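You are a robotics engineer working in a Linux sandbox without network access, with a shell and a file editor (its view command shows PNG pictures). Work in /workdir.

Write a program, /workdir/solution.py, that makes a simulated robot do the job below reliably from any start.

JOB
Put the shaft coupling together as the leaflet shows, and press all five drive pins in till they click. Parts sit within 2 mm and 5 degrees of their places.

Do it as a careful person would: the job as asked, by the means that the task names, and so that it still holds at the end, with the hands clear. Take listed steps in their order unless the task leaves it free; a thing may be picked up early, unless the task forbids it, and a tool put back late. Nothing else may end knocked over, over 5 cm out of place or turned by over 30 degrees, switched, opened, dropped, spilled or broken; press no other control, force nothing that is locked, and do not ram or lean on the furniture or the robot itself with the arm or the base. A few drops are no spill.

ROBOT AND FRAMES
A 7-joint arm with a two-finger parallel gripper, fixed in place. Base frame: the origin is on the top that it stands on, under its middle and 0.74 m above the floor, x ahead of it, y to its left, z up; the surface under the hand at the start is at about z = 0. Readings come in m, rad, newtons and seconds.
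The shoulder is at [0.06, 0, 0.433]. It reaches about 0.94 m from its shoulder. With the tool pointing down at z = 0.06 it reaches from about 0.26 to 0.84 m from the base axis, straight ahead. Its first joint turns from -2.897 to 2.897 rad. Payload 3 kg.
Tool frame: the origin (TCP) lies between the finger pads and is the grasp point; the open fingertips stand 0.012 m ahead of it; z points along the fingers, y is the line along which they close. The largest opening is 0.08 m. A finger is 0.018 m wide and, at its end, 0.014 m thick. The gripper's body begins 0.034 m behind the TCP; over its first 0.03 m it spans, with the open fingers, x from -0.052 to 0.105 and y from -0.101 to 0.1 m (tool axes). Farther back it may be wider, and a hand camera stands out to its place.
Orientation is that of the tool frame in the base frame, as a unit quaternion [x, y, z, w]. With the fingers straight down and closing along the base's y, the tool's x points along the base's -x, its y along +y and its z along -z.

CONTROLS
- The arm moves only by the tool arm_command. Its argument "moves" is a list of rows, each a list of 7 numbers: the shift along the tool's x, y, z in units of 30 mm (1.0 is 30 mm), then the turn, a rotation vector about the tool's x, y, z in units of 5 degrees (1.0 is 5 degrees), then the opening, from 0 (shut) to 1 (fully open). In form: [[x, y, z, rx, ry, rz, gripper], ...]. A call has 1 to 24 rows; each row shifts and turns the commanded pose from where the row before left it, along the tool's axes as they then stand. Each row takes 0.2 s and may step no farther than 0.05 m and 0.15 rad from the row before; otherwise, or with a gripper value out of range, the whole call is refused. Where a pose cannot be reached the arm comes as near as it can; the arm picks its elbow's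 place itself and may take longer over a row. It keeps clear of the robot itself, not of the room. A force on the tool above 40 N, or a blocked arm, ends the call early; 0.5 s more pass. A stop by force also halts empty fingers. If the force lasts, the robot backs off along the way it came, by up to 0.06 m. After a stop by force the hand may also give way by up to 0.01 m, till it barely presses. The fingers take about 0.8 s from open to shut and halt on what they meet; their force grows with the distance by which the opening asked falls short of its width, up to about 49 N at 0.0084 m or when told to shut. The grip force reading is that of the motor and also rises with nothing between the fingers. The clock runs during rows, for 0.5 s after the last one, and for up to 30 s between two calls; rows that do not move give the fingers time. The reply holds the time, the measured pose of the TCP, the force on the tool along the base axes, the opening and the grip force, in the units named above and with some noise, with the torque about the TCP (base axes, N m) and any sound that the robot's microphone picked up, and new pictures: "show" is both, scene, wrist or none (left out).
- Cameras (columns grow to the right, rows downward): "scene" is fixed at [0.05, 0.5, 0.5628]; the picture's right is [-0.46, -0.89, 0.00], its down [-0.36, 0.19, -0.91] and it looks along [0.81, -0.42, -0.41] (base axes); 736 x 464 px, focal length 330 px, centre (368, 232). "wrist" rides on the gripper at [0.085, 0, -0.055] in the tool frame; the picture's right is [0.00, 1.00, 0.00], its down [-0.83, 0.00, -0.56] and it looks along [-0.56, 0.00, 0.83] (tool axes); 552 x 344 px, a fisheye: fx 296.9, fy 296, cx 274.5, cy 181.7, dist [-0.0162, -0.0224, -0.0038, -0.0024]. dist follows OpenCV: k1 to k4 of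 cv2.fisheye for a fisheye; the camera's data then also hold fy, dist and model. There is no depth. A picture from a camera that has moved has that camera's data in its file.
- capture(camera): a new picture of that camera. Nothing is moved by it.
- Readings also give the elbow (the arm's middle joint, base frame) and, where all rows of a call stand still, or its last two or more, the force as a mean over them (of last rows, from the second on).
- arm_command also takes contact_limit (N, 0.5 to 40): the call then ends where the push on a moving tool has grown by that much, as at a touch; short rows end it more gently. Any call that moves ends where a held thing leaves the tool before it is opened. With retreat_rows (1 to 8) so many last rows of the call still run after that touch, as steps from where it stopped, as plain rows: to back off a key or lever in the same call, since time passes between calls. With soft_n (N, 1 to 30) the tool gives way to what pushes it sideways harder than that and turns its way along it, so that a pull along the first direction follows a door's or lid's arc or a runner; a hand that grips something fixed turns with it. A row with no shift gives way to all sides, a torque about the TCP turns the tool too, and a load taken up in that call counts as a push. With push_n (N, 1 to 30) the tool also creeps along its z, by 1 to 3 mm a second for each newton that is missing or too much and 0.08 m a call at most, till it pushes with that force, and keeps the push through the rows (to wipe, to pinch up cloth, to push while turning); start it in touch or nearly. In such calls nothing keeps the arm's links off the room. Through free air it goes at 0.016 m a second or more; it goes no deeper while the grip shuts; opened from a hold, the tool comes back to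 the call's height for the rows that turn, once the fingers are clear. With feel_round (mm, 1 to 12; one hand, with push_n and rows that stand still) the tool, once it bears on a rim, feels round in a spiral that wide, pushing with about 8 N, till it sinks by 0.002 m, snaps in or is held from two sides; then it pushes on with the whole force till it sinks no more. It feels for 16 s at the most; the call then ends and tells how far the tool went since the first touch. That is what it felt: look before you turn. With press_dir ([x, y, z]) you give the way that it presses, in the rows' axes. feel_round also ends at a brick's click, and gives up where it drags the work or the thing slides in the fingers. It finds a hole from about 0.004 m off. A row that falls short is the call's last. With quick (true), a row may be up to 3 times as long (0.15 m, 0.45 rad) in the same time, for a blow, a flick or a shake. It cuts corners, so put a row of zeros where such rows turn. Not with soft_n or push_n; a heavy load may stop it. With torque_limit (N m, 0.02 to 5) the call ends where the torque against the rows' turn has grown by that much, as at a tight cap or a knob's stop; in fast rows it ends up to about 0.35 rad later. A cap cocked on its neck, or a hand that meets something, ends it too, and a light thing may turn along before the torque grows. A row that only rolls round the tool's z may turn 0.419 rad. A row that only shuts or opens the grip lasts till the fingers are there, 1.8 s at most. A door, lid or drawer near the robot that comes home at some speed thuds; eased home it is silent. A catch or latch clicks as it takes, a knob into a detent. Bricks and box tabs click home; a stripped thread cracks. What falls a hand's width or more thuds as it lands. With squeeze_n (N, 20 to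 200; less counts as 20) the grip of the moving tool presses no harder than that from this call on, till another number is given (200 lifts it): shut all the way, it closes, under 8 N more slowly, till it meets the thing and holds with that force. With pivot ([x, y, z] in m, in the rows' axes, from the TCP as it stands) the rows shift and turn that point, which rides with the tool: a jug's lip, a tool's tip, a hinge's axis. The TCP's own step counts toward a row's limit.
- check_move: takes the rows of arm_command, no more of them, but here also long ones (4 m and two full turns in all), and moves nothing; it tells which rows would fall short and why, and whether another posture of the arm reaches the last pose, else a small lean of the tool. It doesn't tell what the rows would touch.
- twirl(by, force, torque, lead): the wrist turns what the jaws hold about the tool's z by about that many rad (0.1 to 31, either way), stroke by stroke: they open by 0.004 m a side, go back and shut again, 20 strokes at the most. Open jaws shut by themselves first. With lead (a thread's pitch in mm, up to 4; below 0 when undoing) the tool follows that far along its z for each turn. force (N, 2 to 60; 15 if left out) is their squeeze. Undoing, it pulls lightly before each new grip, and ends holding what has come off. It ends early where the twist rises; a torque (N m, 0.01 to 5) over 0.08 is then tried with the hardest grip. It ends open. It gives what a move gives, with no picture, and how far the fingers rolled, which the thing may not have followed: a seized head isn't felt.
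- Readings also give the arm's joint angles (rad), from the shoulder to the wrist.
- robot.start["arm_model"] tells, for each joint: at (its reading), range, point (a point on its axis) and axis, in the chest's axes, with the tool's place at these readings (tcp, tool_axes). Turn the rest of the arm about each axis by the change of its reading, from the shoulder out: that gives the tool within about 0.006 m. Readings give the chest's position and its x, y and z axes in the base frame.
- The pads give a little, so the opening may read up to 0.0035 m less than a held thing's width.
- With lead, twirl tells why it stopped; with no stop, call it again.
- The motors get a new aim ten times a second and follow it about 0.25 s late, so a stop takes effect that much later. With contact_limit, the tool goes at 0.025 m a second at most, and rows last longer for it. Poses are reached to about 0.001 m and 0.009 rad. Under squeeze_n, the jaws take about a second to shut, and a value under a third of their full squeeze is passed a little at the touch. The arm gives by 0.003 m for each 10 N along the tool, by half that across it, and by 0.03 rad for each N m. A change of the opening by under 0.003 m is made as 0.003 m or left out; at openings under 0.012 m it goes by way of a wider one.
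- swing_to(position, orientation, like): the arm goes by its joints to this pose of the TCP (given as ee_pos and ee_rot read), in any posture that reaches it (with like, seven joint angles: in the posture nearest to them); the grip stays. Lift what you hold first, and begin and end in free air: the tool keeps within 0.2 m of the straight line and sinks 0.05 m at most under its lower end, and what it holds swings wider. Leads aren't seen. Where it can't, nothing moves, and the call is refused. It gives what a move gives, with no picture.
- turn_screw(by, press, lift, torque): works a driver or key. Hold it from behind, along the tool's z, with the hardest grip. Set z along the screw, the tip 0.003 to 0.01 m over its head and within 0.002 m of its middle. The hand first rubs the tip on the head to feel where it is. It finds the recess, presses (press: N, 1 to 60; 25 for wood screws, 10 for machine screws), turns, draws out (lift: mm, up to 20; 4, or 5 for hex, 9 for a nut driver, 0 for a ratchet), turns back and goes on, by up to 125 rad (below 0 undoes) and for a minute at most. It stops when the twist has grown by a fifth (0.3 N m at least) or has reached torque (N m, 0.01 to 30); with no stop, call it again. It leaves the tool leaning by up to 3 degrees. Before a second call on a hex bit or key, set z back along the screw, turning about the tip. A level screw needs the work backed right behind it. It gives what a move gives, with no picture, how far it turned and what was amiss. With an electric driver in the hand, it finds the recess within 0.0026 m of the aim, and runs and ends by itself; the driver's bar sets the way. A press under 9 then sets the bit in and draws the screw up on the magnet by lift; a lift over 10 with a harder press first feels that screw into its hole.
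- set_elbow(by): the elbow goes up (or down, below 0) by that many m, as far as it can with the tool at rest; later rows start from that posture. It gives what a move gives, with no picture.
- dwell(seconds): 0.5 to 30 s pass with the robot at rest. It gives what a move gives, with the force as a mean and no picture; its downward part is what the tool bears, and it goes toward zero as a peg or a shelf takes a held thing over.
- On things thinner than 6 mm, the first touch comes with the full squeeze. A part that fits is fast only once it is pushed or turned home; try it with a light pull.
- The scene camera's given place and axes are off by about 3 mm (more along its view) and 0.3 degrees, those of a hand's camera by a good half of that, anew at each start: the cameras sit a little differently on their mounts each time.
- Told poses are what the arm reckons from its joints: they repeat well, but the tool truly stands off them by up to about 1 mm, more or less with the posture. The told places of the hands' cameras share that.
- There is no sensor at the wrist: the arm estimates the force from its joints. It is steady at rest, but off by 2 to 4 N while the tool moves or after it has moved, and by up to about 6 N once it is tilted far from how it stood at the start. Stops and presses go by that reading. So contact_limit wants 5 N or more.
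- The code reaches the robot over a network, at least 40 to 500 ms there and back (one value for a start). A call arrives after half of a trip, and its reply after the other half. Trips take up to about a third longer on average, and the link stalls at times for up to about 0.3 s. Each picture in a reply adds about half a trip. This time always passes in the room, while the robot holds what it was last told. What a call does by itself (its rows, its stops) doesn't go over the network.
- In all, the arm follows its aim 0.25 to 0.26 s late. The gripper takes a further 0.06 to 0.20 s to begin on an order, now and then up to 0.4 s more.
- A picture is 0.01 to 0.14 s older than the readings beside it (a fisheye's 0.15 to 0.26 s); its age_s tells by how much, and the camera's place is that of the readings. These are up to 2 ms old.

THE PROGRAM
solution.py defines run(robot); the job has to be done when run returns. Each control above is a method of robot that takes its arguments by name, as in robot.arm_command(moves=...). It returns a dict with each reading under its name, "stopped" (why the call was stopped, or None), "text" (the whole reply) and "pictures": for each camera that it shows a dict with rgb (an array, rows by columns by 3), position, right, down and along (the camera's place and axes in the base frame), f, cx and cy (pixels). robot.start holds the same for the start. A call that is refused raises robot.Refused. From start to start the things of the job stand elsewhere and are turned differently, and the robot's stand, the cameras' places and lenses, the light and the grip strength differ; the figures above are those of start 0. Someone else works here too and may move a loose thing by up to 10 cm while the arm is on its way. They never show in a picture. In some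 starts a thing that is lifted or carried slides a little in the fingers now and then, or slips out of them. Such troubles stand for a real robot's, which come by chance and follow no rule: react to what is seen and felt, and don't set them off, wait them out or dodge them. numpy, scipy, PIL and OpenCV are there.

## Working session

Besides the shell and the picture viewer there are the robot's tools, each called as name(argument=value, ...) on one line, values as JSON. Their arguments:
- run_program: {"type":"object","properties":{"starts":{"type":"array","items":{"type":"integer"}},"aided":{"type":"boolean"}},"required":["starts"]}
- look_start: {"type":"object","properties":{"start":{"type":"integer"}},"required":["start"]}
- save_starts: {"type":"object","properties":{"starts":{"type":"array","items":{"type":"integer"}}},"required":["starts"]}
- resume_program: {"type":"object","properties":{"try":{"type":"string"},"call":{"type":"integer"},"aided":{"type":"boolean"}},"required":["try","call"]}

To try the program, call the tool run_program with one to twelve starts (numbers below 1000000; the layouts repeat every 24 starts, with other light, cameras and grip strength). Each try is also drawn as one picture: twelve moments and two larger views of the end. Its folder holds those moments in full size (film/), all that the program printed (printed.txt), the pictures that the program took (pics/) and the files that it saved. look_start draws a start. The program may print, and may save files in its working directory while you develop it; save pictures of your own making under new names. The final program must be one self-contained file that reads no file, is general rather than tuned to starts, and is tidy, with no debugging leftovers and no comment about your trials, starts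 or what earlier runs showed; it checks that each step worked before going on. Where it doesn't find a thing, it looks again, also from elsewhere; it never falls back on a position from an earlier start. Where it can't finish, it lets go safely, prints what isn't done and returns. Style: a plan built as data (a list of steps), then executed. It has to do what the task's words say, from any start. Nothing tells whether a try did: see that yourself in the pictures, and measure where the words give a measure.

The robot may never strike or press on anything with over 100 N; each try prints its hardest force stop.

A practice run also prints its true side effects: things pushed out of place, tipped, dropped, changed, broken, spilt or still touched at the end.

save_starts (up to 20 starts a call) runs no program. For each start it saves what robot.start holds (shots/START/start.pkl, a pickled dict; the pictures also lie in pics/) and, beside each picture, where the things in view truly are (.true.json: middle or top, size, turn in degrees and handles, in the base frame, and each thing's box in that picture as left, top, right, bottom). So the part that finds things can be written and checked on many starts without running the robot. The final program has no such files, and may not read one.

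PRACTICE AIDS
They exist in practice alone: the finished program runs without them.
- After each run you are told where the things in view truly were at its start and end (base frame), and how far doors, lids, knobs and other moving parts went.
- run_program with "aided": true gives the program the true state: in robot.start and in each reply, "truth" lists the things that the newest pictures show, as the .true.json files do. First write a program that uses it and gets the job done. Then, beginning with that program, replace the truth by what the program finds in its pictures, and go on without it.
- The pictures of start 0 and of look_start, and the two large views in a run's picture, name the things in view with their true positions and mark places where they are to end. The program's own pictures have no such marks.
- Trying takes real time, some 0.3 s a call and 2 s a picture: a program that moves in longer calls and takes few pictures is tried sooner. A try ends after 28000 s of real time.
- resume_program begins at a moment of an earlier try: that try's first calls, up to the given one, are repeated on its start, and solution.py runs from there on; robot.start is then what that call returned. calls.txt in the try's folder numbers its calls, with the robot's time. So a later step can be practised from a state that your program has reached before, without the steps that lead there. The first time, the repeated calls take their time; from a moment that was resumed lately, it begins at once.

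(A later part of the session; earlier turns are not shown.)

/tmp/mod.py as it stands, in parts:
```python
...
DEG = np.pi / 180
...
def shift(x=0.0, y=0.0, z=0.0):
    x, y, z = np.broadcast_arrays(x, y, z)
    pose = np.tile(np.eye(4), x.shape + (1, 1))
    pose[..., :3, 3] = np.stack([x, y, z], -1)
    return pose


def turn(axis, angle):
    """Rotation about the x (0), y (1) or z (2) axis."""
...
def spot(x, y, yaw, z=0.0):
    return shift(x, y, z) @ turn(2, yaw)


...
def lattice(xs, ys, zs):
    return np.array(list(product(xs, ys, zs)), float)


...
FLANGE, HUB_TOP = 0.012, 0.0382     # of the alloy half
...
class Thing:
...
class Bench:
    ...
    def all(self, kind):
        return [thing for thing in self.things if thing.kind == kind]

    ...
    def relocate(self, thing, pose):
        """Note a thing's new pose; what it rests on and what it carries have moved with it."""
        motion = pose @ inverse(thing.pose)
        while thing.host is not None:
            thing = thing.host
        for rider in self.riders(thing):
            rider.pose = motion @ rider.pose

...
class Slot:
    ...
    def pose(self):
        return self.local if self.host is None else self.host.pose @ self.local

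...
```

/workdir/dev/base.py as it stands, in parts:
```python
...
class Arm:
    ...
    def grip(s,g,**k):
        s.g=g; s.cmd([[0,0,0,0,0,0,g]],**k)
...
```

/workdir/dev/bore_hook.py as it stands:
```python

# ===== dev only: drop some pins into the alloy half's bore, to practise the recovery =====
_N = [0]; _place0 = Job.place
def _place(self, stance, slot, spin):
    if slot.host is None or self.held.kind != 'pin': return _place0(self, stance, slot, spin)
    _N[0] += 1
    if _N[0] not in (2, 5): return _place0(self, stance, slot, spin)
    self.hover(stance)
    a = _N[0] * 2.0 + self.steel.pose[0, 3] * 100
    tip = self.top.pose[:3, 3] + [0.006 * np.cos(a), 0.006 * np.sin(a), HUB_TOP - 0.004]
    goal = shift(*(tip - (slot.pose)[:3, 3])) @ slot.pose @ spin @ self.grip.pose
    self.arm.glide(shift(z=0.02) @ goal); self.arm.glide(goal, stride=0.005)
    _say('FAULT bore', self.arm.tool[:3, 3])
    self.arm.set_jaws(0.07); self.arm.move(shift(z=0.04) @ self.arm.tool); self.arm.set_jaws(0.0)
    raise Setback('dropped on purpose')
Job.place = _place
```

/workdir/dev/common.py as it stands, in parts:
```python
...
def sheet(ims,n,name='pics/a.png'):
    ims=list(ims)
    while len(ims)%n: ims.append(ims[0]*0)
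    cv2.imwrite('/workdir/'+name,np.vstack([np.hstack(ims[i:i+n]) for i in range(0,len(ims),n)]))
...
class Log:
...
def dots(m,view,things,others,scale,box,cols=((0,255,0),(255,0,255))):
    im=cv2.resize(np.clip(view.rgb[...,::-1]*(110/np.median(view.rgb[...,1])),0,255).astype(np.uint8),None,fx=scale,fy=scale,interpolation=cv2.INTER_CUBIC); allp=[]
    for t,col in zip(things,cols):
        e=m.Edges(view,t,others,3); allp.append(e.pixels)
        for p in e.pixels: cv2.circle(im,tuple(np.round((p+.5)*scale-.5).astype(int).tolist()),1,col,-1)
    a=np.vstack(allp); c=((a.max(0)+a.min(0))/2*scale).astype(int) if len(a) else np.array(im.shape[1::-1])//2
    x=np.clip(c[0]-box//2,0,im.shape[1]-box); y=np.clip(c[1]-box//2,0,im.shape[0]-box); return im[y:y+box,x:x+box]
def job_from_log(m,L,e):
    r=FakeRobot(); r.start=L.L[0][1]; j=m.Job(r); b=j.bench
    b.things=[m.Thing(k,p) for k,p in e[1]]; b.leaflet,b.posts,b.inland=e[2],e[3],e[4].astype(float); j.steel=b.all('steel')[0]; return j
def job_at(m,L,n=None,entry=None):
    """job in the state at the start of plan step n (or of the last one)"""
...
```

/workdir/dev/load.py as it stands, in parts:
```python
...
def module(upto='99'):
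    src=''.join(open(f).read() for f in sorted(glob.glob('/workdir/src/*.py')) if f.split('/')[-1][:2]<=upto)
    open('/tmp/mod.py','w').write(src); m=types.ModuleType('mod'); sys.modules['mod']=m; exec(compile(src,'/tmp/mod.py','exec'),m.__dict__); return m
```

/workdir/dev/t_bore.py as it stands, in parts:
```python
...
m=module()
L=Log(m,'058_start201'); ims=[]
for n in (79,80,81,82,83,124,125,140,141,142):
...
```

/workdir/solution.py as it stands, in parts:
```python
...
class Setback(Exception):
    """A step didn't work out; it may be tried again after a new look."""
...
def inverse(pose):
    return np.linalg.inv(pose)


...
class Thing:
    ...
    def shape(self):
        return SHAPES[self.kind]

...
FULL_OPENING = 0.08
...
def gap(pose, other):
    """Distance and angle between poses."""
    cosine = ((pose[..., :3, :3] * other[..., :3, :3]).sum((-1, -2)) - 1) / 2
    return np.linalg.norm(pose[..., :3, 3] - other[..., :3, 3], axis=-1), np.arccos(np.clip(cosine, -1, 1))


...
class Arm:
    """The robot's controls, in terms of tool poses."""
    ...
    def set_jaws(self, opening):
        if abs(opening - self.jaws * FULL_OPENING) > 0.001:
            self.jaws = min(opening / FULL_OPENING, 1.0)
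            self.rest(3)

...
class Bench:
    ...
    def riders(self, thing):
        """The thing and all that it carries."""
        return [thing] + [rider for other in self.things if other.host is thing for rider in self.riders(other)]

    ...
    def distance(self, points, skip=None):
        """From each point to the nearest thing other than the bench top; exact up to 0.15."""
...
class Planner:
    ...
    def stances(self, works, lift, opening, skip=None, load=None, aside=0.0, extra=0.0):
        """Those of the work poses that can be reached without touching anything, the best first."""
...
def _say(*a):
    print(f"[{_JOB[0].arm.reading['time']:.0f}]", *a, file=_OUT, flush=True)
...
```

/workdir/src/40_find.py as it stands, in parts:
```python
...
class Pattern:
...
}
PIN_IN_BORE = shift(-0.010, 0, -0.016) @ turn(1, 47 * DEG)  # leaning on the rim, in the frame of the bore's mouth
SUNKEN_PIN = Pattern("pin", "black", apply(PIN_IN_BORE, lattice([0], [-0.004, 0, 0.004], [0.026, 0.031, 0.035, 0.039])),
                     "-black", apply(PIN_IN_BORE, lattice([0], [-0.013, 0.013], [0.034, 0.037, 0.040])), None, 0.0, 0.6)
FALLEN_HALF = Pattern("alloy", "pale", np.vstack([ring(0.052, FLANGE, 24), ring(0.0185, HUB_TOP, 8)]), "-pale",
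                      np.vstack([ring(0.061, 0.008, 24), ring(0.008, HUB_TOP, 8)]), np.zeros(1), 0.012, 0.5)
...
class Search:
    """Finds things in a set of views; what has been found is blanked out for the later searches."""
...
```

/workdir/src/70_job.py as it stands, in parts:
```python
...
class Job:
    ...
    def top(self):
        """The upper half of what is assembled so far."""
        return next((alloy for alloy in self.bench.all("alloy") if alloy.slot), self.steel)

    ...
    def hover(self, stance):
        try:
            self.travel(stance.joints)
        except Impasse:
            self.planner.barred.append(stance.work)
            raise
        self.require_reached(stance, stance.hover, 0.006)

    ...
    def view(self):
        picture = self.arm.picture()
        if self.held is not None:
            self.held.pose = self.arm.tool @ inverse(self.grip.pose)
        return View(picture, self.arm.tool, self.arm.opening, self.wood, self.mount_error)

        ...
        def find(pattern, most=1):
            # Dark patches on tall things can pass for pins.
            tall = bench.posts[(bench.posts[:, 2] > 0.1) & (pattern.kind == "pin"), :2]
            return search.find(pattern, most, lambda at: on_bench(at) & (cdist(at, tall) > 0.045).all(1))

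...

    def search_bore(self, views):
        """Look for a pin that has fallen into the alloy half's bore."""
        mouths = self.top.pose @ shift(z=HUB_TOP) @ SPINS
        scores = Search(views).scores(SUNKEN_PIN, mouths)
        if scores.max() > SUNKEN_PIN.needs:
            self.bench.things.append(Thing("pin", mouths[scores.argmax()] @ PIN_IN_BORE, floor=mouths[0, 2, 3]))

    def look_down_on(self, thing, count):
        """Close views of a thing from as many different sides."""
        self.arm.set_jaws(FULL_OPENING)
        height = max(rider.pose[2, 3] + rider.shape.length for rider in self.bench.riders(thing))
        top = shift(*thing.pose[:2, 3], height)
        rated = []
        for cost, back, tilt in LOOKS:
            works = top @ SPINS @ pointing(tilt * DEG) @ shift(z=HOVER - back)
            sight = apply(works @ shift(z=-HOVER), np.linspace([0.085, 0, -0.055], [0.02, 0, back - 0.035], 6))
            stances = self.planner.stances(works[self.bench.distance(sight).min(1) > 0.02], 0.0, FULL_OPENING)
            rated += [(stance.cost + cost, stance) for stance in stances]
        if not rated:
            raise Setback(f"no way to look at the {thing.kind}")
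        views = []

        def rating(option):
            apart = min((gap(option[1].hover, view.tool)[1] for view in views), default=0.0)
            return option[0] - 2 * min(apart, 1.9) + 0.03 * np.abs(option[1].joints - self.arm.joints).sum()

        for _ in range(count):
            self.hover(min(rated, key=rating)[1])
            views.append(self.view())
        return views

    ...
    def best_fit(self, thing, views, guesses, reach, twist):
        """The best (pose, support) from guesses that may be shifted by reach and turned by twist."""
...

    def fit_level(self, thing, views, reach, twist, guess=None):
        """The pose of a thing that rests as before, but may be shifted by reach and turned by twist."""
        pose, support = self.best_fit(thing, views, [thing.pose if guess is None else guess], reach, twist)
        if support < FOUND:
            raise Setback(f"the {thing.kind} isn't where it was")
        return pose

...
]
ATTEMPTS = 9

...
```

View /workdir/pics/a.png

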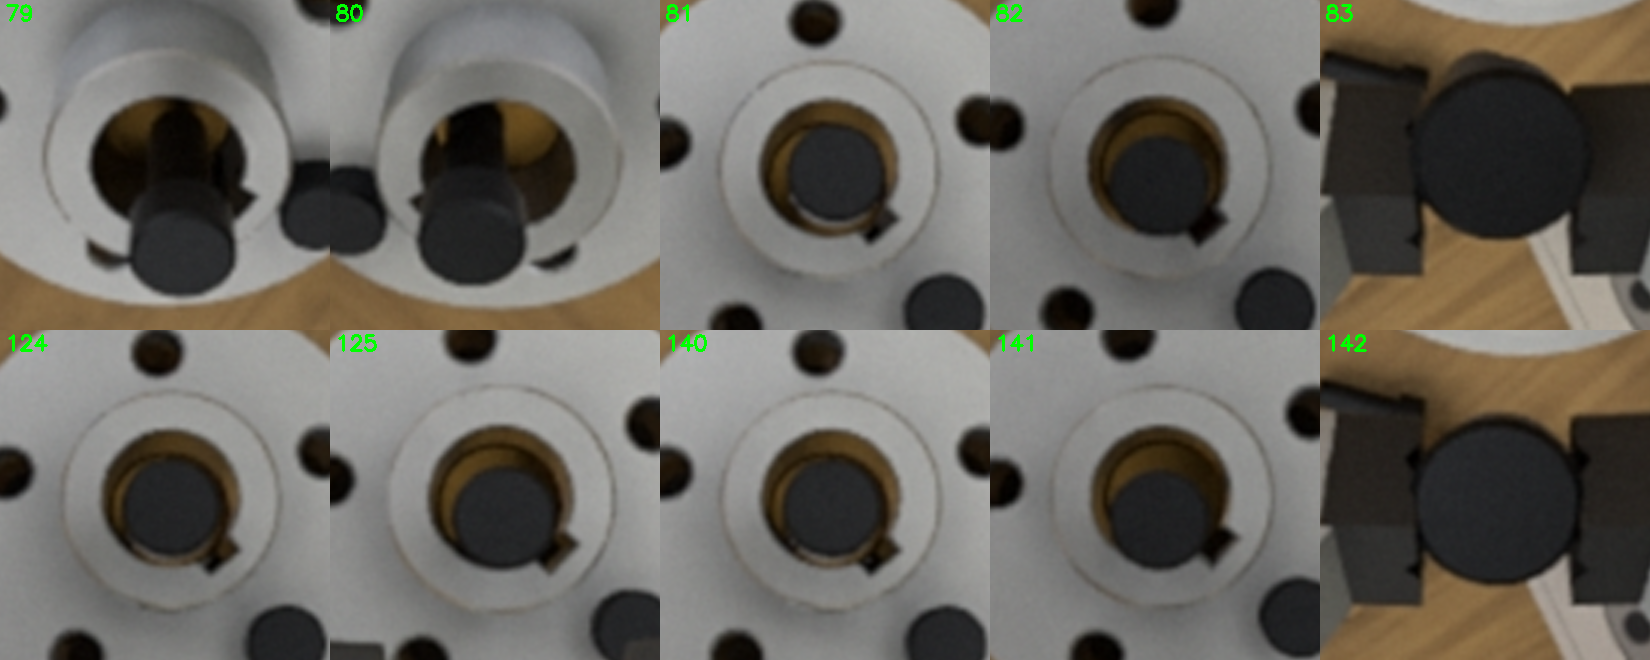

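```bash
cd /workdir && python - <<'EOF'
p='src/40_find.py'; s=open(p).read()
a=s.index('PIN_IN_BORE ='); b=s.index('FALLEN_HALF =')
s=s[:a]+'''SUNKEN_PIN = Pattern("pin", "black", lattice([0], [-0.004, 0, 0.004], [0.026, 0.031, 0.035, 0.039]),
                     "-black", lattice([0], [-0.013, 0.013], [0.034, 0.037, 0.040]), np.zeros(1), 0.0, 0.6)
SUNKEN_RESTS = np.array([   # of a pin in the alloy half's bore, from its mouth: leaning on the rim, or on its tip
    spot(0, 0, yaw * DEG, -depth) @ shift(aside) @ turn(1, tilt * DEG)
    for aside, depth, tilt in [(-0.010, 0.016, 47), (-0.003, 0.018, 30), (0.002, 0.020, 0), (0.006, 0.020, 0)]
    for yaw in range(0, 360, 10)])
'''+s[b:]
open(p,'w').write(s)
p='src/70_job.py'; s=open(p).read()
a=s.index('    def search_bore('); b=s.index('    def look_down_on(')
s=s[:a]+'''    def search_bore(self, views):
        """Look for a pin that has fallen into the alloy half's bore."""
        mouth = self.top.pose @ shift(z=HUB_TOP)
        scores = Search(views).scores(SUNKEN_PIN, mouth @ SUNKEN_RESTS)
        if scores.max() > SUNKEN_PIN.needs:
            pin = Thing("pin", mouth, floor=mouth[2, 3])
            pin.pose = self.best_fit(pin, views, mouth @ SUNKEN_RESTS[np.argsort(-scores)[:12]], 0.004, 8 * DEG)[0]
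            self.bench.things.append(pin)

'''+s[b:]
open(p,'w').write(s)
EOF
cat > dev/t_bore2.py <<'EOF'
from common import *
import re,time
m=module(); ims=[]
for run in ('058_start200','058_start201','058_start211','056_start211','056_start202','056_start204'):
    L=Log(m,run); tr=open(f'/workdir/runs/{run}/trace.txt').read().split('\n')
    for i,l in enumerate(tr):
        if 'stock pin' in l:
            f=[x for x in tr[max(i-8,0):i] if 'fit_level alloy' in x]
            if not f: continue
            n=int(re.search(r' v(\d+)',f[-1]).group(1)); e=L.find('fit_level',n,'alloy')[-1]
            j=job_at(m,L); al=j.top; j.bench.relocate(al,e[9]); j.bench.things=[t for t in j.bench.things if t.kind!='pin']
            views=[L.view(n-1),L.view(n)]; mouth=al.pose@m.shift(z=m.HUB_TOP)
            sc=m.Search(views).scores(m.SUNKEN_PIN,mouth@m.SUNKEN_RESTS); t0=time.time()
            j.search_bore(views); pins=j.bench.all('pin')
            out=f'{run} v{n} scores {sc.reshape(4,-1).max(1)}'
            if pins:
                p=pins[0]; sup=j.best_fit(p,views,[p.pose],.002,0)[1]
                out+=f' tip {(p.pose-mouth)[:3,3]*1000} lean {np.degrees(np.arccos(p.pose[2,2])):.0f} sup {sup:.2f} {time.time()-t0:.1f}s'
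                ims+=[dots(m,v,[p],[al],3,270) for v in views]
            print(out)
sheet(ims,6)
EOF
cd dev; export OMP_NUM_THREADS=1; python t_bore2.py
```

```text
058_start200 v43 scores [0.15 0.14 0.07 0.14]
058_start200 v59 scores [0.58 0.76 0.92 0.78] tip [  2.37  -5.41 -19.49] lean 2 sup 0.84 0.3s
058_start200 v83 scores [0.72 0.76 0.74 0.84] tip [ -2.36 -10.86 -15.55] lean 46 sup 0.54 0.3s
058_start200 v98 scores [0.14 0.18 0.17 0.09]
058_start201 v65 scores [0.2  0.18 0.04 0.09]
058_start201 v80 scores [0.74 0.69 0.83 0.78] tip [  0.61   1.84 -19.59] lean 4 sup 0.83 0.3s
058_start201 v92 scores [0.19 0.18 0.03 0.08]
058_start201 v108 scores [0.2  0.17 0.05 0.1 ]
058_start201 v123 scores [0.75 0.74 0.9  0.83] tip [  4.28   3.08 -19.86] lean 1 sup 0.82 0.3s
058_start201 v139 scores [0.72 0.72 0.89 0.83] tip [  4.22   2.88 -19.78] lean 1 sup 0.82 0.3s
058_start201 v157 scores [0.18 0.17 0.03 0.09]
058_start211 v75 scores [0.22 0.23 0.19 0.42]
058_start211 v91 scores [0.68 0.66 0.85 0.85] tip [  0.34   5.07 -19.38] lean 3 sup 0.87 0.3s
058_start211 v116 scores [1.   1.   0.66 0.75] tip [ -4.01   5.39 -19.76] lean 37 sup 0.81 0.3s
058_start211 v142 scores [0.76 0.78 0.42 0.59] tip [ -1.6   -9.21 -17.78] lean 41 sup 0.75 0.3s
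056_start211 v100 scores [0.99 1.   0.54 0.71] tip [ 11.16   4.61 -15.24] lean 46 sup 0.86 0.3s
056_start211 v124 scores [0.99 1.   0.52 0.72] tip [ 10.57   3.83 -16.01] lean 45 sup 0.82 0.3s
056_start211 v139 scores [0.96 1.   0.54 0.78] tip [ 10.06   5.12 -16.24] lean 45 sup 0.88 0.3s
056_start211 v154 scores [0.96 1.   0.56 0.75] tip [ 10.91   4.77 -15.24] lean 46 sup 0.89 0.3s
056_start211 v177 scores [0.99 1.   0.54 0.75] tip [ 10.36   4.51 -15.92] lean 45 sup 0.88 0.3s
056_start211 v199 scores [1.   0.97 0.49 0.7 ] tip [  5.59   3.79 -20.58] lean 36 sup 0.86 0.3s
056_start211 v214 scores [0.91 0.97 0.58 0.75] tip [ 10.31   3.09 -16.24] lean 44 sup 0.81 0.3s
056_start211 v232 scores [0.96 0.94 0.46 0.69] tip [  8.56   5.62 -16.39] lean 45 sup 0.85 0.3s
056_start211 v249 scores [0.99 0.93 0.37 0.61] tip [  7.72   7.04 -16.23] lean 45 sup 0.84 0.3s
056_start211 v266 scores [1.   0.78 0.25 0.38] tip [  7.05   6.42 -17.28] lean 42 sup 0.83 0.3s
056_start211 v282 scores [0.98 0.92 0.16 0.39] tip [  7.55   6.24 -16.77] lean 43 sup 0.86 0.3s
056_start211 v299 scores [1.   0.85 0.77 0.79] tip [  8.43   6.44 -15.76] lean 46 sup 0.73 0.3s
056_start211 v314 scores [1.   0.85 0.79 0.84] tip [  7.92   5.52 -16.9 ] lean 44 sup 0.73 0.3s
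056_start202 v66 scores [0.16 0.27 0.05 0.07]
056_start202 v77 scores [0.17 0.28 0.1  0.04]
056_start202 v88 scores [0.16 0.25 0.06 0.06]
056_start202 v104 scores [0.17 0.27 0.1  0.07]
056_start202 v119 scores [0.16 0.25 0.12 0.1 ]
056_start204 v60 scores [0.14 0.17 0.05 0.08]
056_start204 v70 scores [0.17 0.21 0.04 0.05]
056_start204 v89 scores [0.13 0.2  0.06 0.06]
```

View /workdir/pics/a.png

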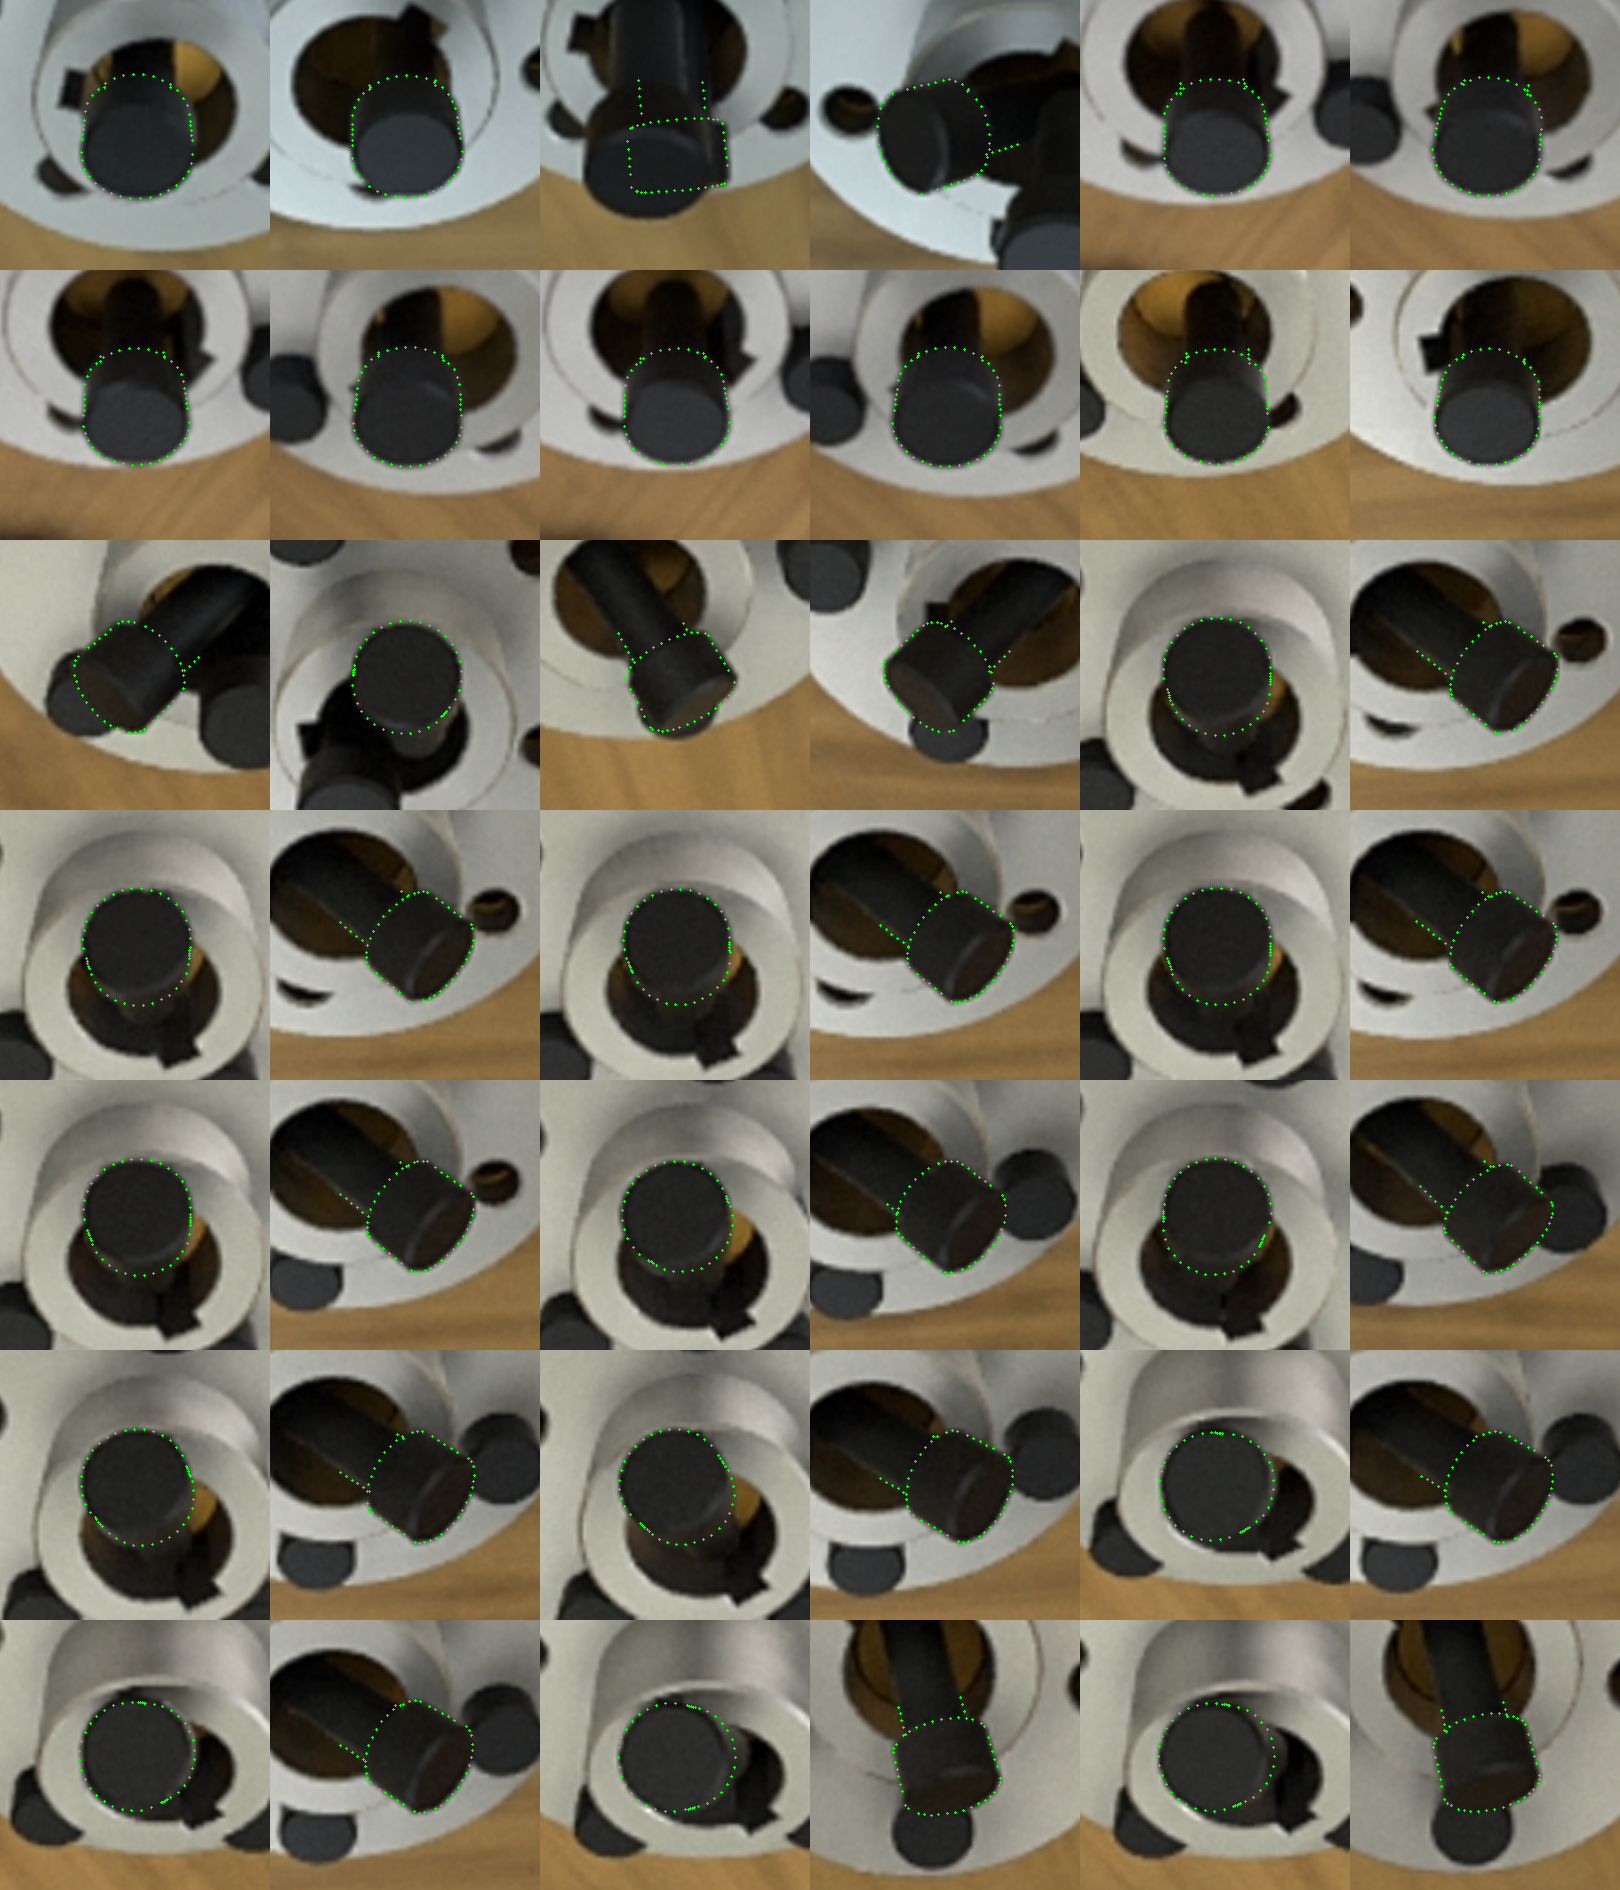

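```bash
cd /workdir && sed -i 's/^ATTEMPTS = 9/ATTEMPTS = 12/' src/70_job.py && sed -i 's/if _N\[0\] not in (2, 5)/if _N[0] != 5/' dev/bore_hook.py && ./build.sh dev && cat dev/bore_hook.py >> solution.py && python -m py_compile solution.py && rm -rf __pycache__ && awk 'length>120' src/*.py
```

```text
(no output)
```

run_program(starts=[201,203,207])

```text
start 201: the program ran to its end; ended at 832 s after 550 calls; force stops 0; side effects: none; picture: runs/059_start201/film.png
truly, at the start (base frame, m): steel coupling half middle [0.474, 0.268, 0.023], turned 86.0 degrees; centring plug middle [0.605, 0.179, 0.02], turned -47.0 degrees; alloy coupling half middle [0.868, 0.127, 0.019], turned -114.0 degrees; buffer bush middle [0.411, 0.377, 0.01], turned -46.0 degrees; buffer bush middle [0.209, 0.212, 0.01], turned 22.0 degrees; buffer bush middle [0.305, -0.018, 0.01], turned 77.0 degrees; buffer bush middle [0.213, 0.335, 0.01], turned -97.0 degrees; buffer bush middle [0.277, 0.133, 0.01], turned -153.0 degrees; drive pin middle [0.488, 0.131, 0.008], turned -140.0 degrees; drive pin middle [0.723, 0.188, 0.008], turned -38.0 degrees; drive pin middle [0.627, 0.384, 0.008], turned 84.0 degrees; drive pin middle [0.621, 0.305, 0.008], turned -70.0 degrees; drive pin middle [0.747, 0.267, 0.008], turned 47.0 degrees; shaft coupling leaflet middle [0.469, 0.517, 0.133], turned -1.0 degrees; paint marker middle [0.052, 0.539, 0.007], turned -25.0 degrees
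truly, at the end (base frame, m): steel coupling half middle [0.474, 0.267, 0.023], turned 86.0 degrees; centring plug middle [0.473, 0.267, 0.048], turned -18.0 degrees; alloy coupling half middle [0.473, 0.267, 0.069], turned 86.0 degrees; drive pin middle [0.477, 0.307, 0.052], turned 68.0 degrees; drive pin middle [0.448, 0.237, 0.052], turned -103.0 degrees; drive pin middle [0.512, 0.277, 0.052], turned 17.0 degrees; drive pin middle [0.437, 0.283, 0.052], turned 134.0 degrees; drive pin middle [0.495, 0.233, 0.052], turned -36.0 degrees; shaft coupling leaflet middle [0.469, 0.517, 0.133], turned -1.0 degrees; pin block middle [0.762, 0.345, 0.013], turned 4.0 degrees
set pin 5 into its hole: dropped on purpose
The coupling is assembled and all five pins are pressed home.

start 203: the program ran to its end; ended at 831 s after 524 calls; force stops 0; side effects: none; picture: runs/059_start203/film.png
truly, at the start (base frame, m): steel coupling half middle [0.179, 0.431, 0.023], turned 89.0 degrees; centring plug middle [0.316, 0.288, 0.02], turned -56.0 degrees; alloy coupling half middle [0.232, 0.115, 0.019], turned 38.0 degrees; buffer bush middle [0.31, 0.459, 0.01], turned -143.0 degrees; buffer bush middle [0.365, 0.374, 0.01], turned -75.0 degrees; buffer bush middle [0.295, 0.61, 0.01], turned -106.0 degrees; buffer bush middle [0.4, 0.27, 0.01], turned 174.0 degrees; buffer bush middle [0.185, 0.653, 0.01], turned -139.0 degrees; drive pin middle [0.419, 0.452, 0.008], turned 150.0 degrees; drive pin middle [0.349, -0.083, 0.008], turned -19.0 degrees; drive pin middle [0.137, 0.272, 0.008], turned -177.0 degrees; drive pin middle [0.446, 0.356, 0.008], turned 34.0 degrees; drive pin middle [0.47, -0.056, 0.008], turned 54.0 degrees;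 shaft coupling leaflet middle [0.579, 0.3, 0.133], turned -90.0 degrees; pin block middle [0.38, 0.051, 0.013], turned -81.0 degrees
truly, at the end (base frame, m): steel coupling half middle [0.179, 0.431, 0.023], turned 89.0 degrees; centring plug middle [0.179, 0.431, 0.048], turned -47.0 degrees; alloy coupling half middle [0.179, 0.431, 0.069], turned 89.0 degrees; drive pin middle [0.141, 0.444, 0.052], turned 127.0 degrees; drive pin middle [0.202, 0.398, 0.052], turned -40.0 degrees; drive pin middle [0.179, 0.471, 0.052], turned 28.0 degrees; drive pin middle [0.155, 0.399, 0.052], turned 77.0 degrees; drive pin middle [0.217, 0.443, 0.052], turned 17.0 degrees; shaft coupling leaflet middle [0.579, 0.3, 0.133], turned -90.0 degrees
set pin 5 into its hole: dropped on purpose
The coupling is assembled and all five pins are pressed home.

start 207: the program ran to its end; ended at 885 s after 428 calls; force stops 0; side effects: none; picture: runs/059_start207/film.png
truly, at the start (base frame, m): steel coupling half middle [0.238, 0.268, 0.023], turned 34.0 degrees; centring plug middle [0.434, 0.321, 0.02], turned -85.0 degrees; alloy coupling half middle [0.305, 0.071, 0.019], turned -102.0 degrees; buffer bush middle [0.295, 0.673, 0.01], turned 136.0 degrees; buffer bush middle [0.33, 0.507, 0.01], turned 5.0 degrees; buffer bush middle [0.341, 0.442, 0.01], turned 153.0 degrees; buffer bush middle [0.5, 0.62, 0.01], turned 26.0 degrees; buffer bush middle [0.413, 0.395, 0.01], turned -1.0 degrees; drive pin middle [0.46, 0.247, 0.008], turned -84.0 degrees; drive pin middle [0.485, 0.143, 0.008], turned -167.0 degrees; drive pin middle [0.393, 0.261, 0.008], turned 131.0 degrees; drive pin middle [0.53, -0.072, 0.008], turned -78.0 degrees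; drive pin middle [0.394, -0.132, 0.008], turned -26.0 degrees
truly, at the end (base frame, m): steel coupling half middle [0.238, 0.268, 0.023], turned 34.0 degrees; centring plug middle [0.238, 0.268, 0.048], turned -65.0 degrees; alloy coupling half middle [0.238, 0.268, 0.069], turned 37.0 degrees; drive pin middle [0.46, 0.247, 0.008], turned -84.0 degrees; drive pin middle [0.485, 0.143, 0.008], turned -167.0 degrees; drive pin middle [0.393, 0.261, 0.008], turned 131.0 degrees; drive pin middle [0.53, -0.072, 0.008], turned -78.0 degrees; drive pin middle [0.394, -0.132, 0.008], turned -26.0 degrees
put bush 1 into a pocket: the bush isn't between the fingers
put the alloy half on, keyway over keyway: the alloy isn't between the fingers
put the alloy half on, keyway over keyway: no way to look at the steel
put the alloy half on, keyway over keyway: no way to look at the steel
put the alloy half on, keyway over keyway: no way to look at the steel
put the alloy half on, keyway over keyway: no way to look at the steel
put the alloy half on, keyway over keyway: no way to look at the steel
put the alloy half on, keyway over keyway: no way to look at the steel
put the alloy half on, keyway over keyway: no way to look at the steel
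put the alloy half on, keyway over keyway: no way to look at the steel
put the alloy half on, keyway over keyway: no way to look at the steel
put the alloy half on, keyway over keyway: no way to look at the steel
put the alloy half on, keyway over keyway: no way to look at the steel
Not done: put the alloy half on, keyway over keyway; set pin 1 into its hole; press pin 1 till it clicks; set pin 2 into its hole; press pin 2 till it clicks; set pin 3 into its hole; press pin 3 till it clicks; set pin 4 into its hole; press pin 4 till it clicks; set pin 5 into its hole; press pin 5 till it clicks; look the coupling over; move clear
```

```bash
cd /workdir; cut -c1-260 runs/059_start207/trace.txt | sed -n '/STEP 9/,$p' | head -60
```

```text
[335] STEP 9 put the alloy half on, keyway over keyway
[341]   fit_level alloy v39 sup 0.55 d [-0.4   0.61 -0.21] r [ 0. -0.  0.]  
[341]   fit_level alloy v39 sup 0.85 d [-0.01  0.03  0.02] r [ 0.   -0.    0.08]  
[341] PLAN w46 alloy at [304.66  71.63  18.92] -> steel0 cost 2.0 (0.6,0.2) tilts 45,45 q [ 0.04  0.51 -0.06  2.58  0.71  0.85  0.02] [ 1.17  0.42  0.02  2.37 -0.36  1.12 -0.16] 1.1s
[347]   fit_level alloy v40 sup 0.90 d [-0.55  1.94  0.08] r [-0.  -0.   0.2]  
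[347]   fit_level alloy v40 sup 0.91 d [0.3  0.22 0.21] r [-0.   -0.    0.19]  
[356]   pick True 0.0446
[361]   measure_grip alloy v41 sup 0.31 d [-1.48 -2.6  -1.14] r [ 0.02 -0.52  4.76]  
[361]   measure_grip alloy v41 sup 0.85 d [-11.99   0.32   9.12] r [ 0.   -0.32  0.42]  
[367]   measure_grip alloy v42 sup 0.92 d [-0.26  0.1  -0.1 ] r [ 0.    0.25 -0.31]  
[367]   measure_grip alloy v42 sup 0.91 d [-0.34  0.1  -0.01] r [ 0.    0.37 -0.35]  
[367]   fit_level steel v42 sup 1.00 d [0.06 0.43 0.09] r [0.   0.   0.37]  
[375]     arm_command STOP stopped in row 7: the held thing left the tool [] F [1.5, 1.4, -0.4] at [238.  267.9 113.2]
[375] !! SETBACK in insert the alloy isn't between the fingers
[380]    vias 1 0.1s
[413] map 4s steel(0.237,0.269) alloy(0.237,0.268) block(0.430,0.060) pinL(0.393,-0.132) pinL(0.460,0.248) pinL(0.393,0.262) pinL(0.529,-0.070) pinL(0.488,0.144) posts 15 leaflet True
[439] map 7s steel(0.237,0.269) alloy(0.237,0.269) block(0.430,0.060) pinL(0.460,0.248) pinL(0.393,0.262) pinL(0.393,-0.132) pinL(0.529,-0.070) pinL(0.488,0.144) posts 28 leaflet True
[439] !! SETBACK in recover no way to look at the steel
[480] map 4s steel(0.237,0.269) alloy(0.239,0.267) block(0.430,0.060) pinL(0.393,-0.132) pinL(0.392,0.262) pinL(0.459,0.247) pinL(0.529,-0.071) pinL(0.485,0.143) posts 27 leaflet True
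[480] !! SETBACK in recover no way to look at the steel
[515] map 4s steel(0.237,0.269) alloy(0.239,0.268) block(0.430,0.060) pinL(0.393,-0.132) pinL(0.460,0.247) pinL(0.530,-0.072) pinL(0.392,0.262) pinL(0.487,0.143) posts 28 leaflet True
[515] !! SETBACK in recover no way to look at the steel
[546] map 4s steel(0.237,0.269) alloy(0.239,0.267) block(0.429,0.060) pinL(0.529,-0.070) pinL(0.393,-0.133) pinL(0.460,0.247) pinL(0.392,0.261) pinL(0.487,0.144) posts 16 leaflet True
[573] map 7s steel(0.237,0.269) alloy(0.238,0.269) block(0.429,0.060) pinL(0.529,-0.070) pinL(0.460,0.247) pinL(0.392,0.261) pinL(0.393,-0.133) pinL(0.487,0.144) posts 29 leaflet True
[573] !! SETBACK in recover no way to look at the steel
[614] map 4s steel(0.237,0.269) alloy(0.239,0.268) block(0.430,0.060) pinL(0.393,-0.132) pinL(0.392,0.261) pinL(0.459,0.247) pinL(0.529,-0.071) pinL(0.484,0.142) posts 26 leaflet True
[614] !! SETBACK in recover no way to look at the steel
[644] map 3s steel(0.237,0.269) alloy(0.239,0.267) block(0.429,0.060) pinL(0.393,-0.133) pinL(0.393,0.262) pinL(0.460,0.247) pinL(0.529,-0.071) pinL(0.485,0.143) posts 28 leaflet True
[644] !! SETBACK in recover no way to look at the steel
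[676] map 4s steel(0.237,0.269) alloy(0.240,0.268) block(0.430,0.060) pinL(0.393,-0.132) pinL(0.460,0.247) pinL(0.529,-0.071) pinL(0.394,0.262) pinL(0.489,0.143) posts 17 leaflet True
[701] map 6s steel(0.237,0.269) alloy(0.240,0.268) block(0.430,0.060) pinL(0.460,0.247) pinL(0.529,-0.071) pinL(0.393,-0.132) pinL(0.394,0.262) pinL(0.489,0.143) posts 29 leaflet True
[701] !! SETBACK in recover no way to look at the steel
[742] map 4s steel(0.237,0.269) alloy(0.239,0.267) block(0.430,0.060) pinL(0.393,-0.132) pinL(0.459,0.247) pinL(0.392,0.261) pinL(0.530,-0.071) pinL(0.484,0.143) posts 25 leaflet True
[742] !! SETBACK in recover no way to look at the steel
[775] map 4s steel(0.237,0.269) alloy(0.239,0.267) block(0.430,0.060) pinL(0.393,-0.133) pinL(0.460,0.248) pinL(0.392,0.262) pinL(0.530,-0.071) pinL(0.485,0.143) posts 28 leaflet True
[775] !! SETBACK in recover no way to look at the steel
[809] map 4s steel(0.237,0.269) alloy(0.239,0.268) block(0.430,0.060) pinL(0.393,-0.132) pinL(0.529,-0.071) pinL(0.459,0.247) pinL(0.393,0.262) pinL(0.488,0.144) posts 17 leaflet True
[836] map 8s steel(0.237,0.269) alloy(0.239,0.268) block(0.430,0.060) pinL(0.529,-0.071) pinL(0.459,0.247) pinL(0.393,0.262) pinL(0.393,-0.132) pinL(0.488,0.144) posts 29 leaflet True
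[836] !! SETBACK in recover no way to look at the steel
[877] map 5s steel(0.237,0.269) alloy(0.239,0.267) block(0.430,0.060) pinL(0.393,-0.133) pinL(0.392,0.261) pinL(0.459,0.247) pinL(0.530,-0.071) pinL(0.485,0.143) posts 27 leaflet True
[877] !! SETBACK in recover no way to look at the steel
[885] END cpu 110 real 737
```

View /workdir/runs/059_start207/film.png

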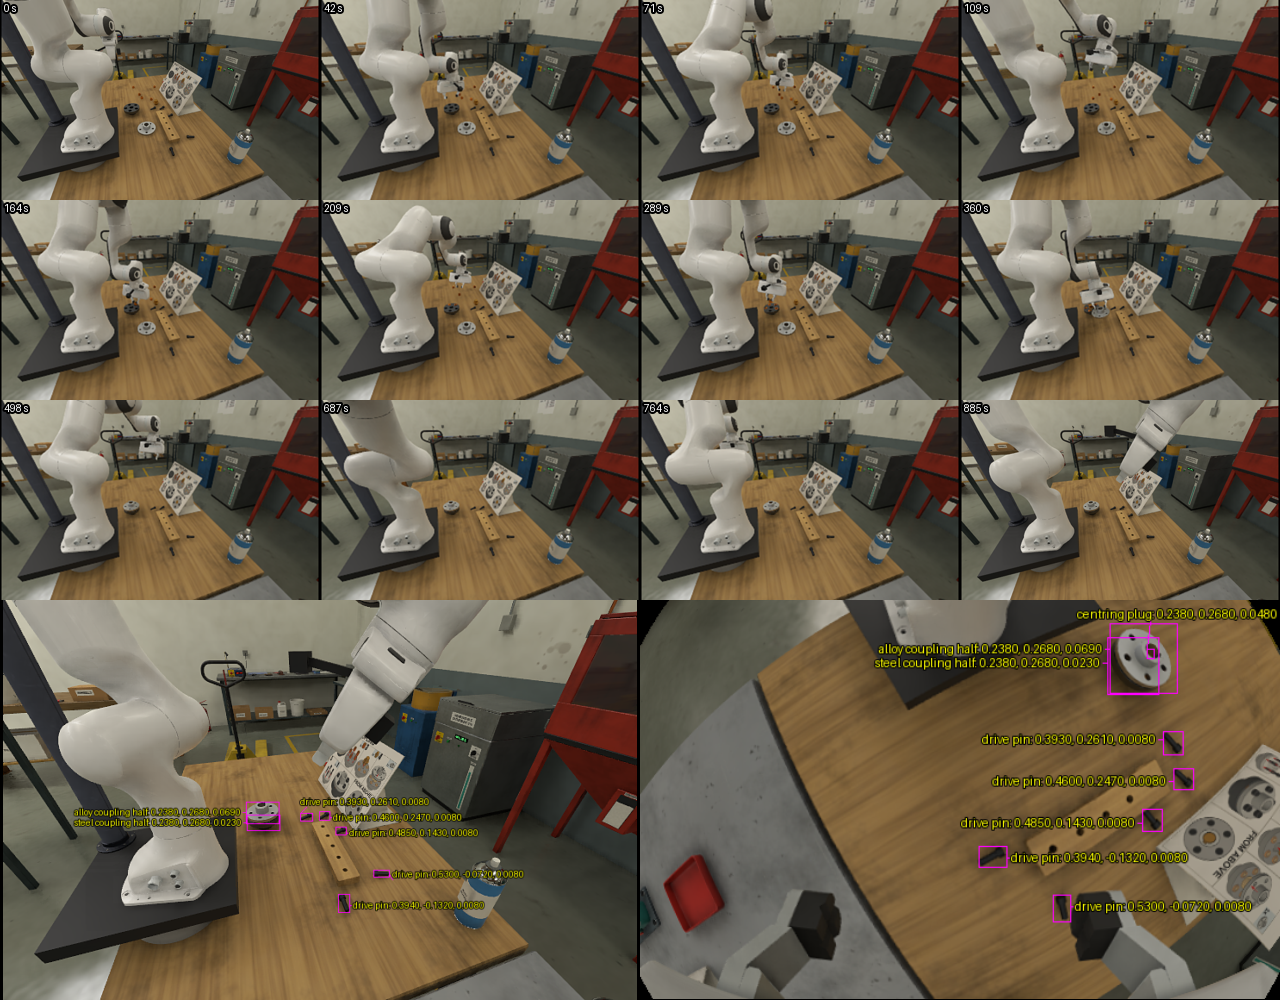

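```bash
cd /workdir && python - <<'EOF'
p='src/70_job.py'; s=open(p).read()
old='''        height = max(rider.pose[2, 3] + rider.shape.length for rider in self.bench.riders(thing))
        top = shift(*thing.pose[:2, 3], height)
'''
new='''        stack = [other for other in self.bench.things if np.hypot(*(other.middle - thing.middle)[:2]) < 0.045]
        top = shift(*thing.pose[:2, 3], max(other.pose[2, 3] + other.shape.length for other in stack))
'''
assert old in s; s=s.replace(old,new)
old='''            stances = self.planner.stances(works[self.bench.distance(sight).min(1) > 0.02], 0.0, FULL_OPENING)
            rated += [(stance.cost + cost, stance) for stance in stances]
'''
new='''            blocked = self.bench.distance(sight).min(1) < 0.02
            rated += self.planner.stances(works, 0.0, FULL_OPENING, extra=cost + 20 * blocked)
'''
assert old in s; s=s.replace(old,new)
old='''        def rating(option):
            apart = min((gap(option[1].hover, view.tool)[1] for view in views), default=0.0)
            return option[0] - 2 * min(apart, 1.9) + 0.03 * np.abs(option[1].joints - self.arm.joints).sum()

        for _ in range(count):
            self.hover(min(rated, key=rating)[1])
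'''
new='''        def rating(stance):
            apart = min((gap(stance.hover, view.tool)[1] for view in views), default=0.0)
            return stance.cost - 2 * min(apart, 1.9) + 0.03 * np.abs(stance.joints - self.arm.joints).sum()

        for _ in range(count):
            self.hover(min(rated, key=rating))
'''
assert old in s; s=s.replace(old,new)
open(p,'w').write(s)
EOF
grep -n "look_down_on" src/70_job.py
cat > dev/faults3.py <<'EOF'

# ===== dev only: let go at a random moment of the mating, to practise the recovery =====
_RNG = []; _ARMED = [None]; _mate0 = Job.mate; _move0 = Arm.move; _DROPS = {}
def _mate(self, stance, slot, spin):
    if not _RNG: _RNG.append(np.random.default_rng(int(abs(self.steel.pose[0, 3]) * 1e6)))
    rng = _RNG[0]; kind = self.held.kind; n = _DROPS.get(kind, 0)
    if rng.random() < {'bush': .25, 'plug': .8, 'alloy': 1.0, 'pin': .25}[kind] and n < (2 if kind in ('bush', 'pin') else 1):
        _DROPS[kind] = n + 1
        _ARMED[0] = (slot, rng.choice([rng.uniform(0.002, slot.depth), slot.depth + rng.uniform(0, 0.012), slot.depth + rng.uniform(0.012, 0.045)]))
    try: return _mate0(self, stance, slot, spin)
    finally: _ARMED[0] = None
def _move(self, goal, stride=0.015, **o):
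    job = _JOB[0]
    if _ARMED[0] and job.held is not None:
        slot, h = _ARMED[0]; g = inverse(job.grip.pose); a, b = self.tool @ g, goal @ g
        za, zb = a[2, 3] - slot.pose[2, 3], b[2, 3] - slot.pose[2, 3]
        if zb < h and gap(b, slot.pose)[0] < 0.12:
            u = np.clip((za - h) / (za - zb + 1e-9), 0, 1) if za > h else _RNG[0].uniform(0, 1)
            part = goal.copy(); part[:3, 3] = self.tool[:3, 3] + u * (goal - self.tool)[:3, 3]
            _move0(self, part, stride, **o); _ARMED[0] = None
            _say('FAULT', job.held.kind, 'from seat', (self.tool @ g - slot.pose)[:3, 3] * 1000, 'depth', slot.depth)
            self.set_jaws(job.grip.opening + 0.01)
            raise Setback('dropped on purpose')
    return _move0(self, goal, stride, **o)
Job.mate = _mate; Arm.move = _move
EOF
./build.sh dev && cat dev/faults3.py >> solution.py && python -m py_compile solution.py && rm -rf __pycache__ && awk 'length>120' src/*.py
cat > dev/t_look.py <<'EOF'
from common import *
m=module(); L=Log(m,'059_start207'); e=[e for e in L.L if e[0]=='map'][-1]; j=job_from_log(m,L,e)
j.arm.set_jaws=lambda o:None; j.hover=lambda s:print('hover',s.cost,s.hover[:3,3]); 
class V: 
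    tool=np.eye(4)
j.view=lambda:V
j.look_down_on(j.steel,2)
EOF
cd dev; OMP_NUM_THREADS=1 python t_look.py
```

```text
192:    def look_down_on(self, thing, count):
261:        views = self.look_down_on(steel, 3)
367:        self.locate(thing, self.look_down_on(thing, 1)[0])
408:        self.bench.relocate(self.top, self.fit_half(self.top, self.look_down_on(self.steel, 1)))
416:        views = self.look_down_on(self.steel, 1)
573:                views = self.look_down_on(waiting[0], 2 if waiting[0].floor else 1)
619:        views = self.look_down_on(self.steel, 2)
673:        views, due = self.look_down_on(self.steel, 2), self.due
hover 0.9497972041545273 [0.25 0.29 0.17]
hover 0.9497972041545273 [0.25 0.29 0.17]
```

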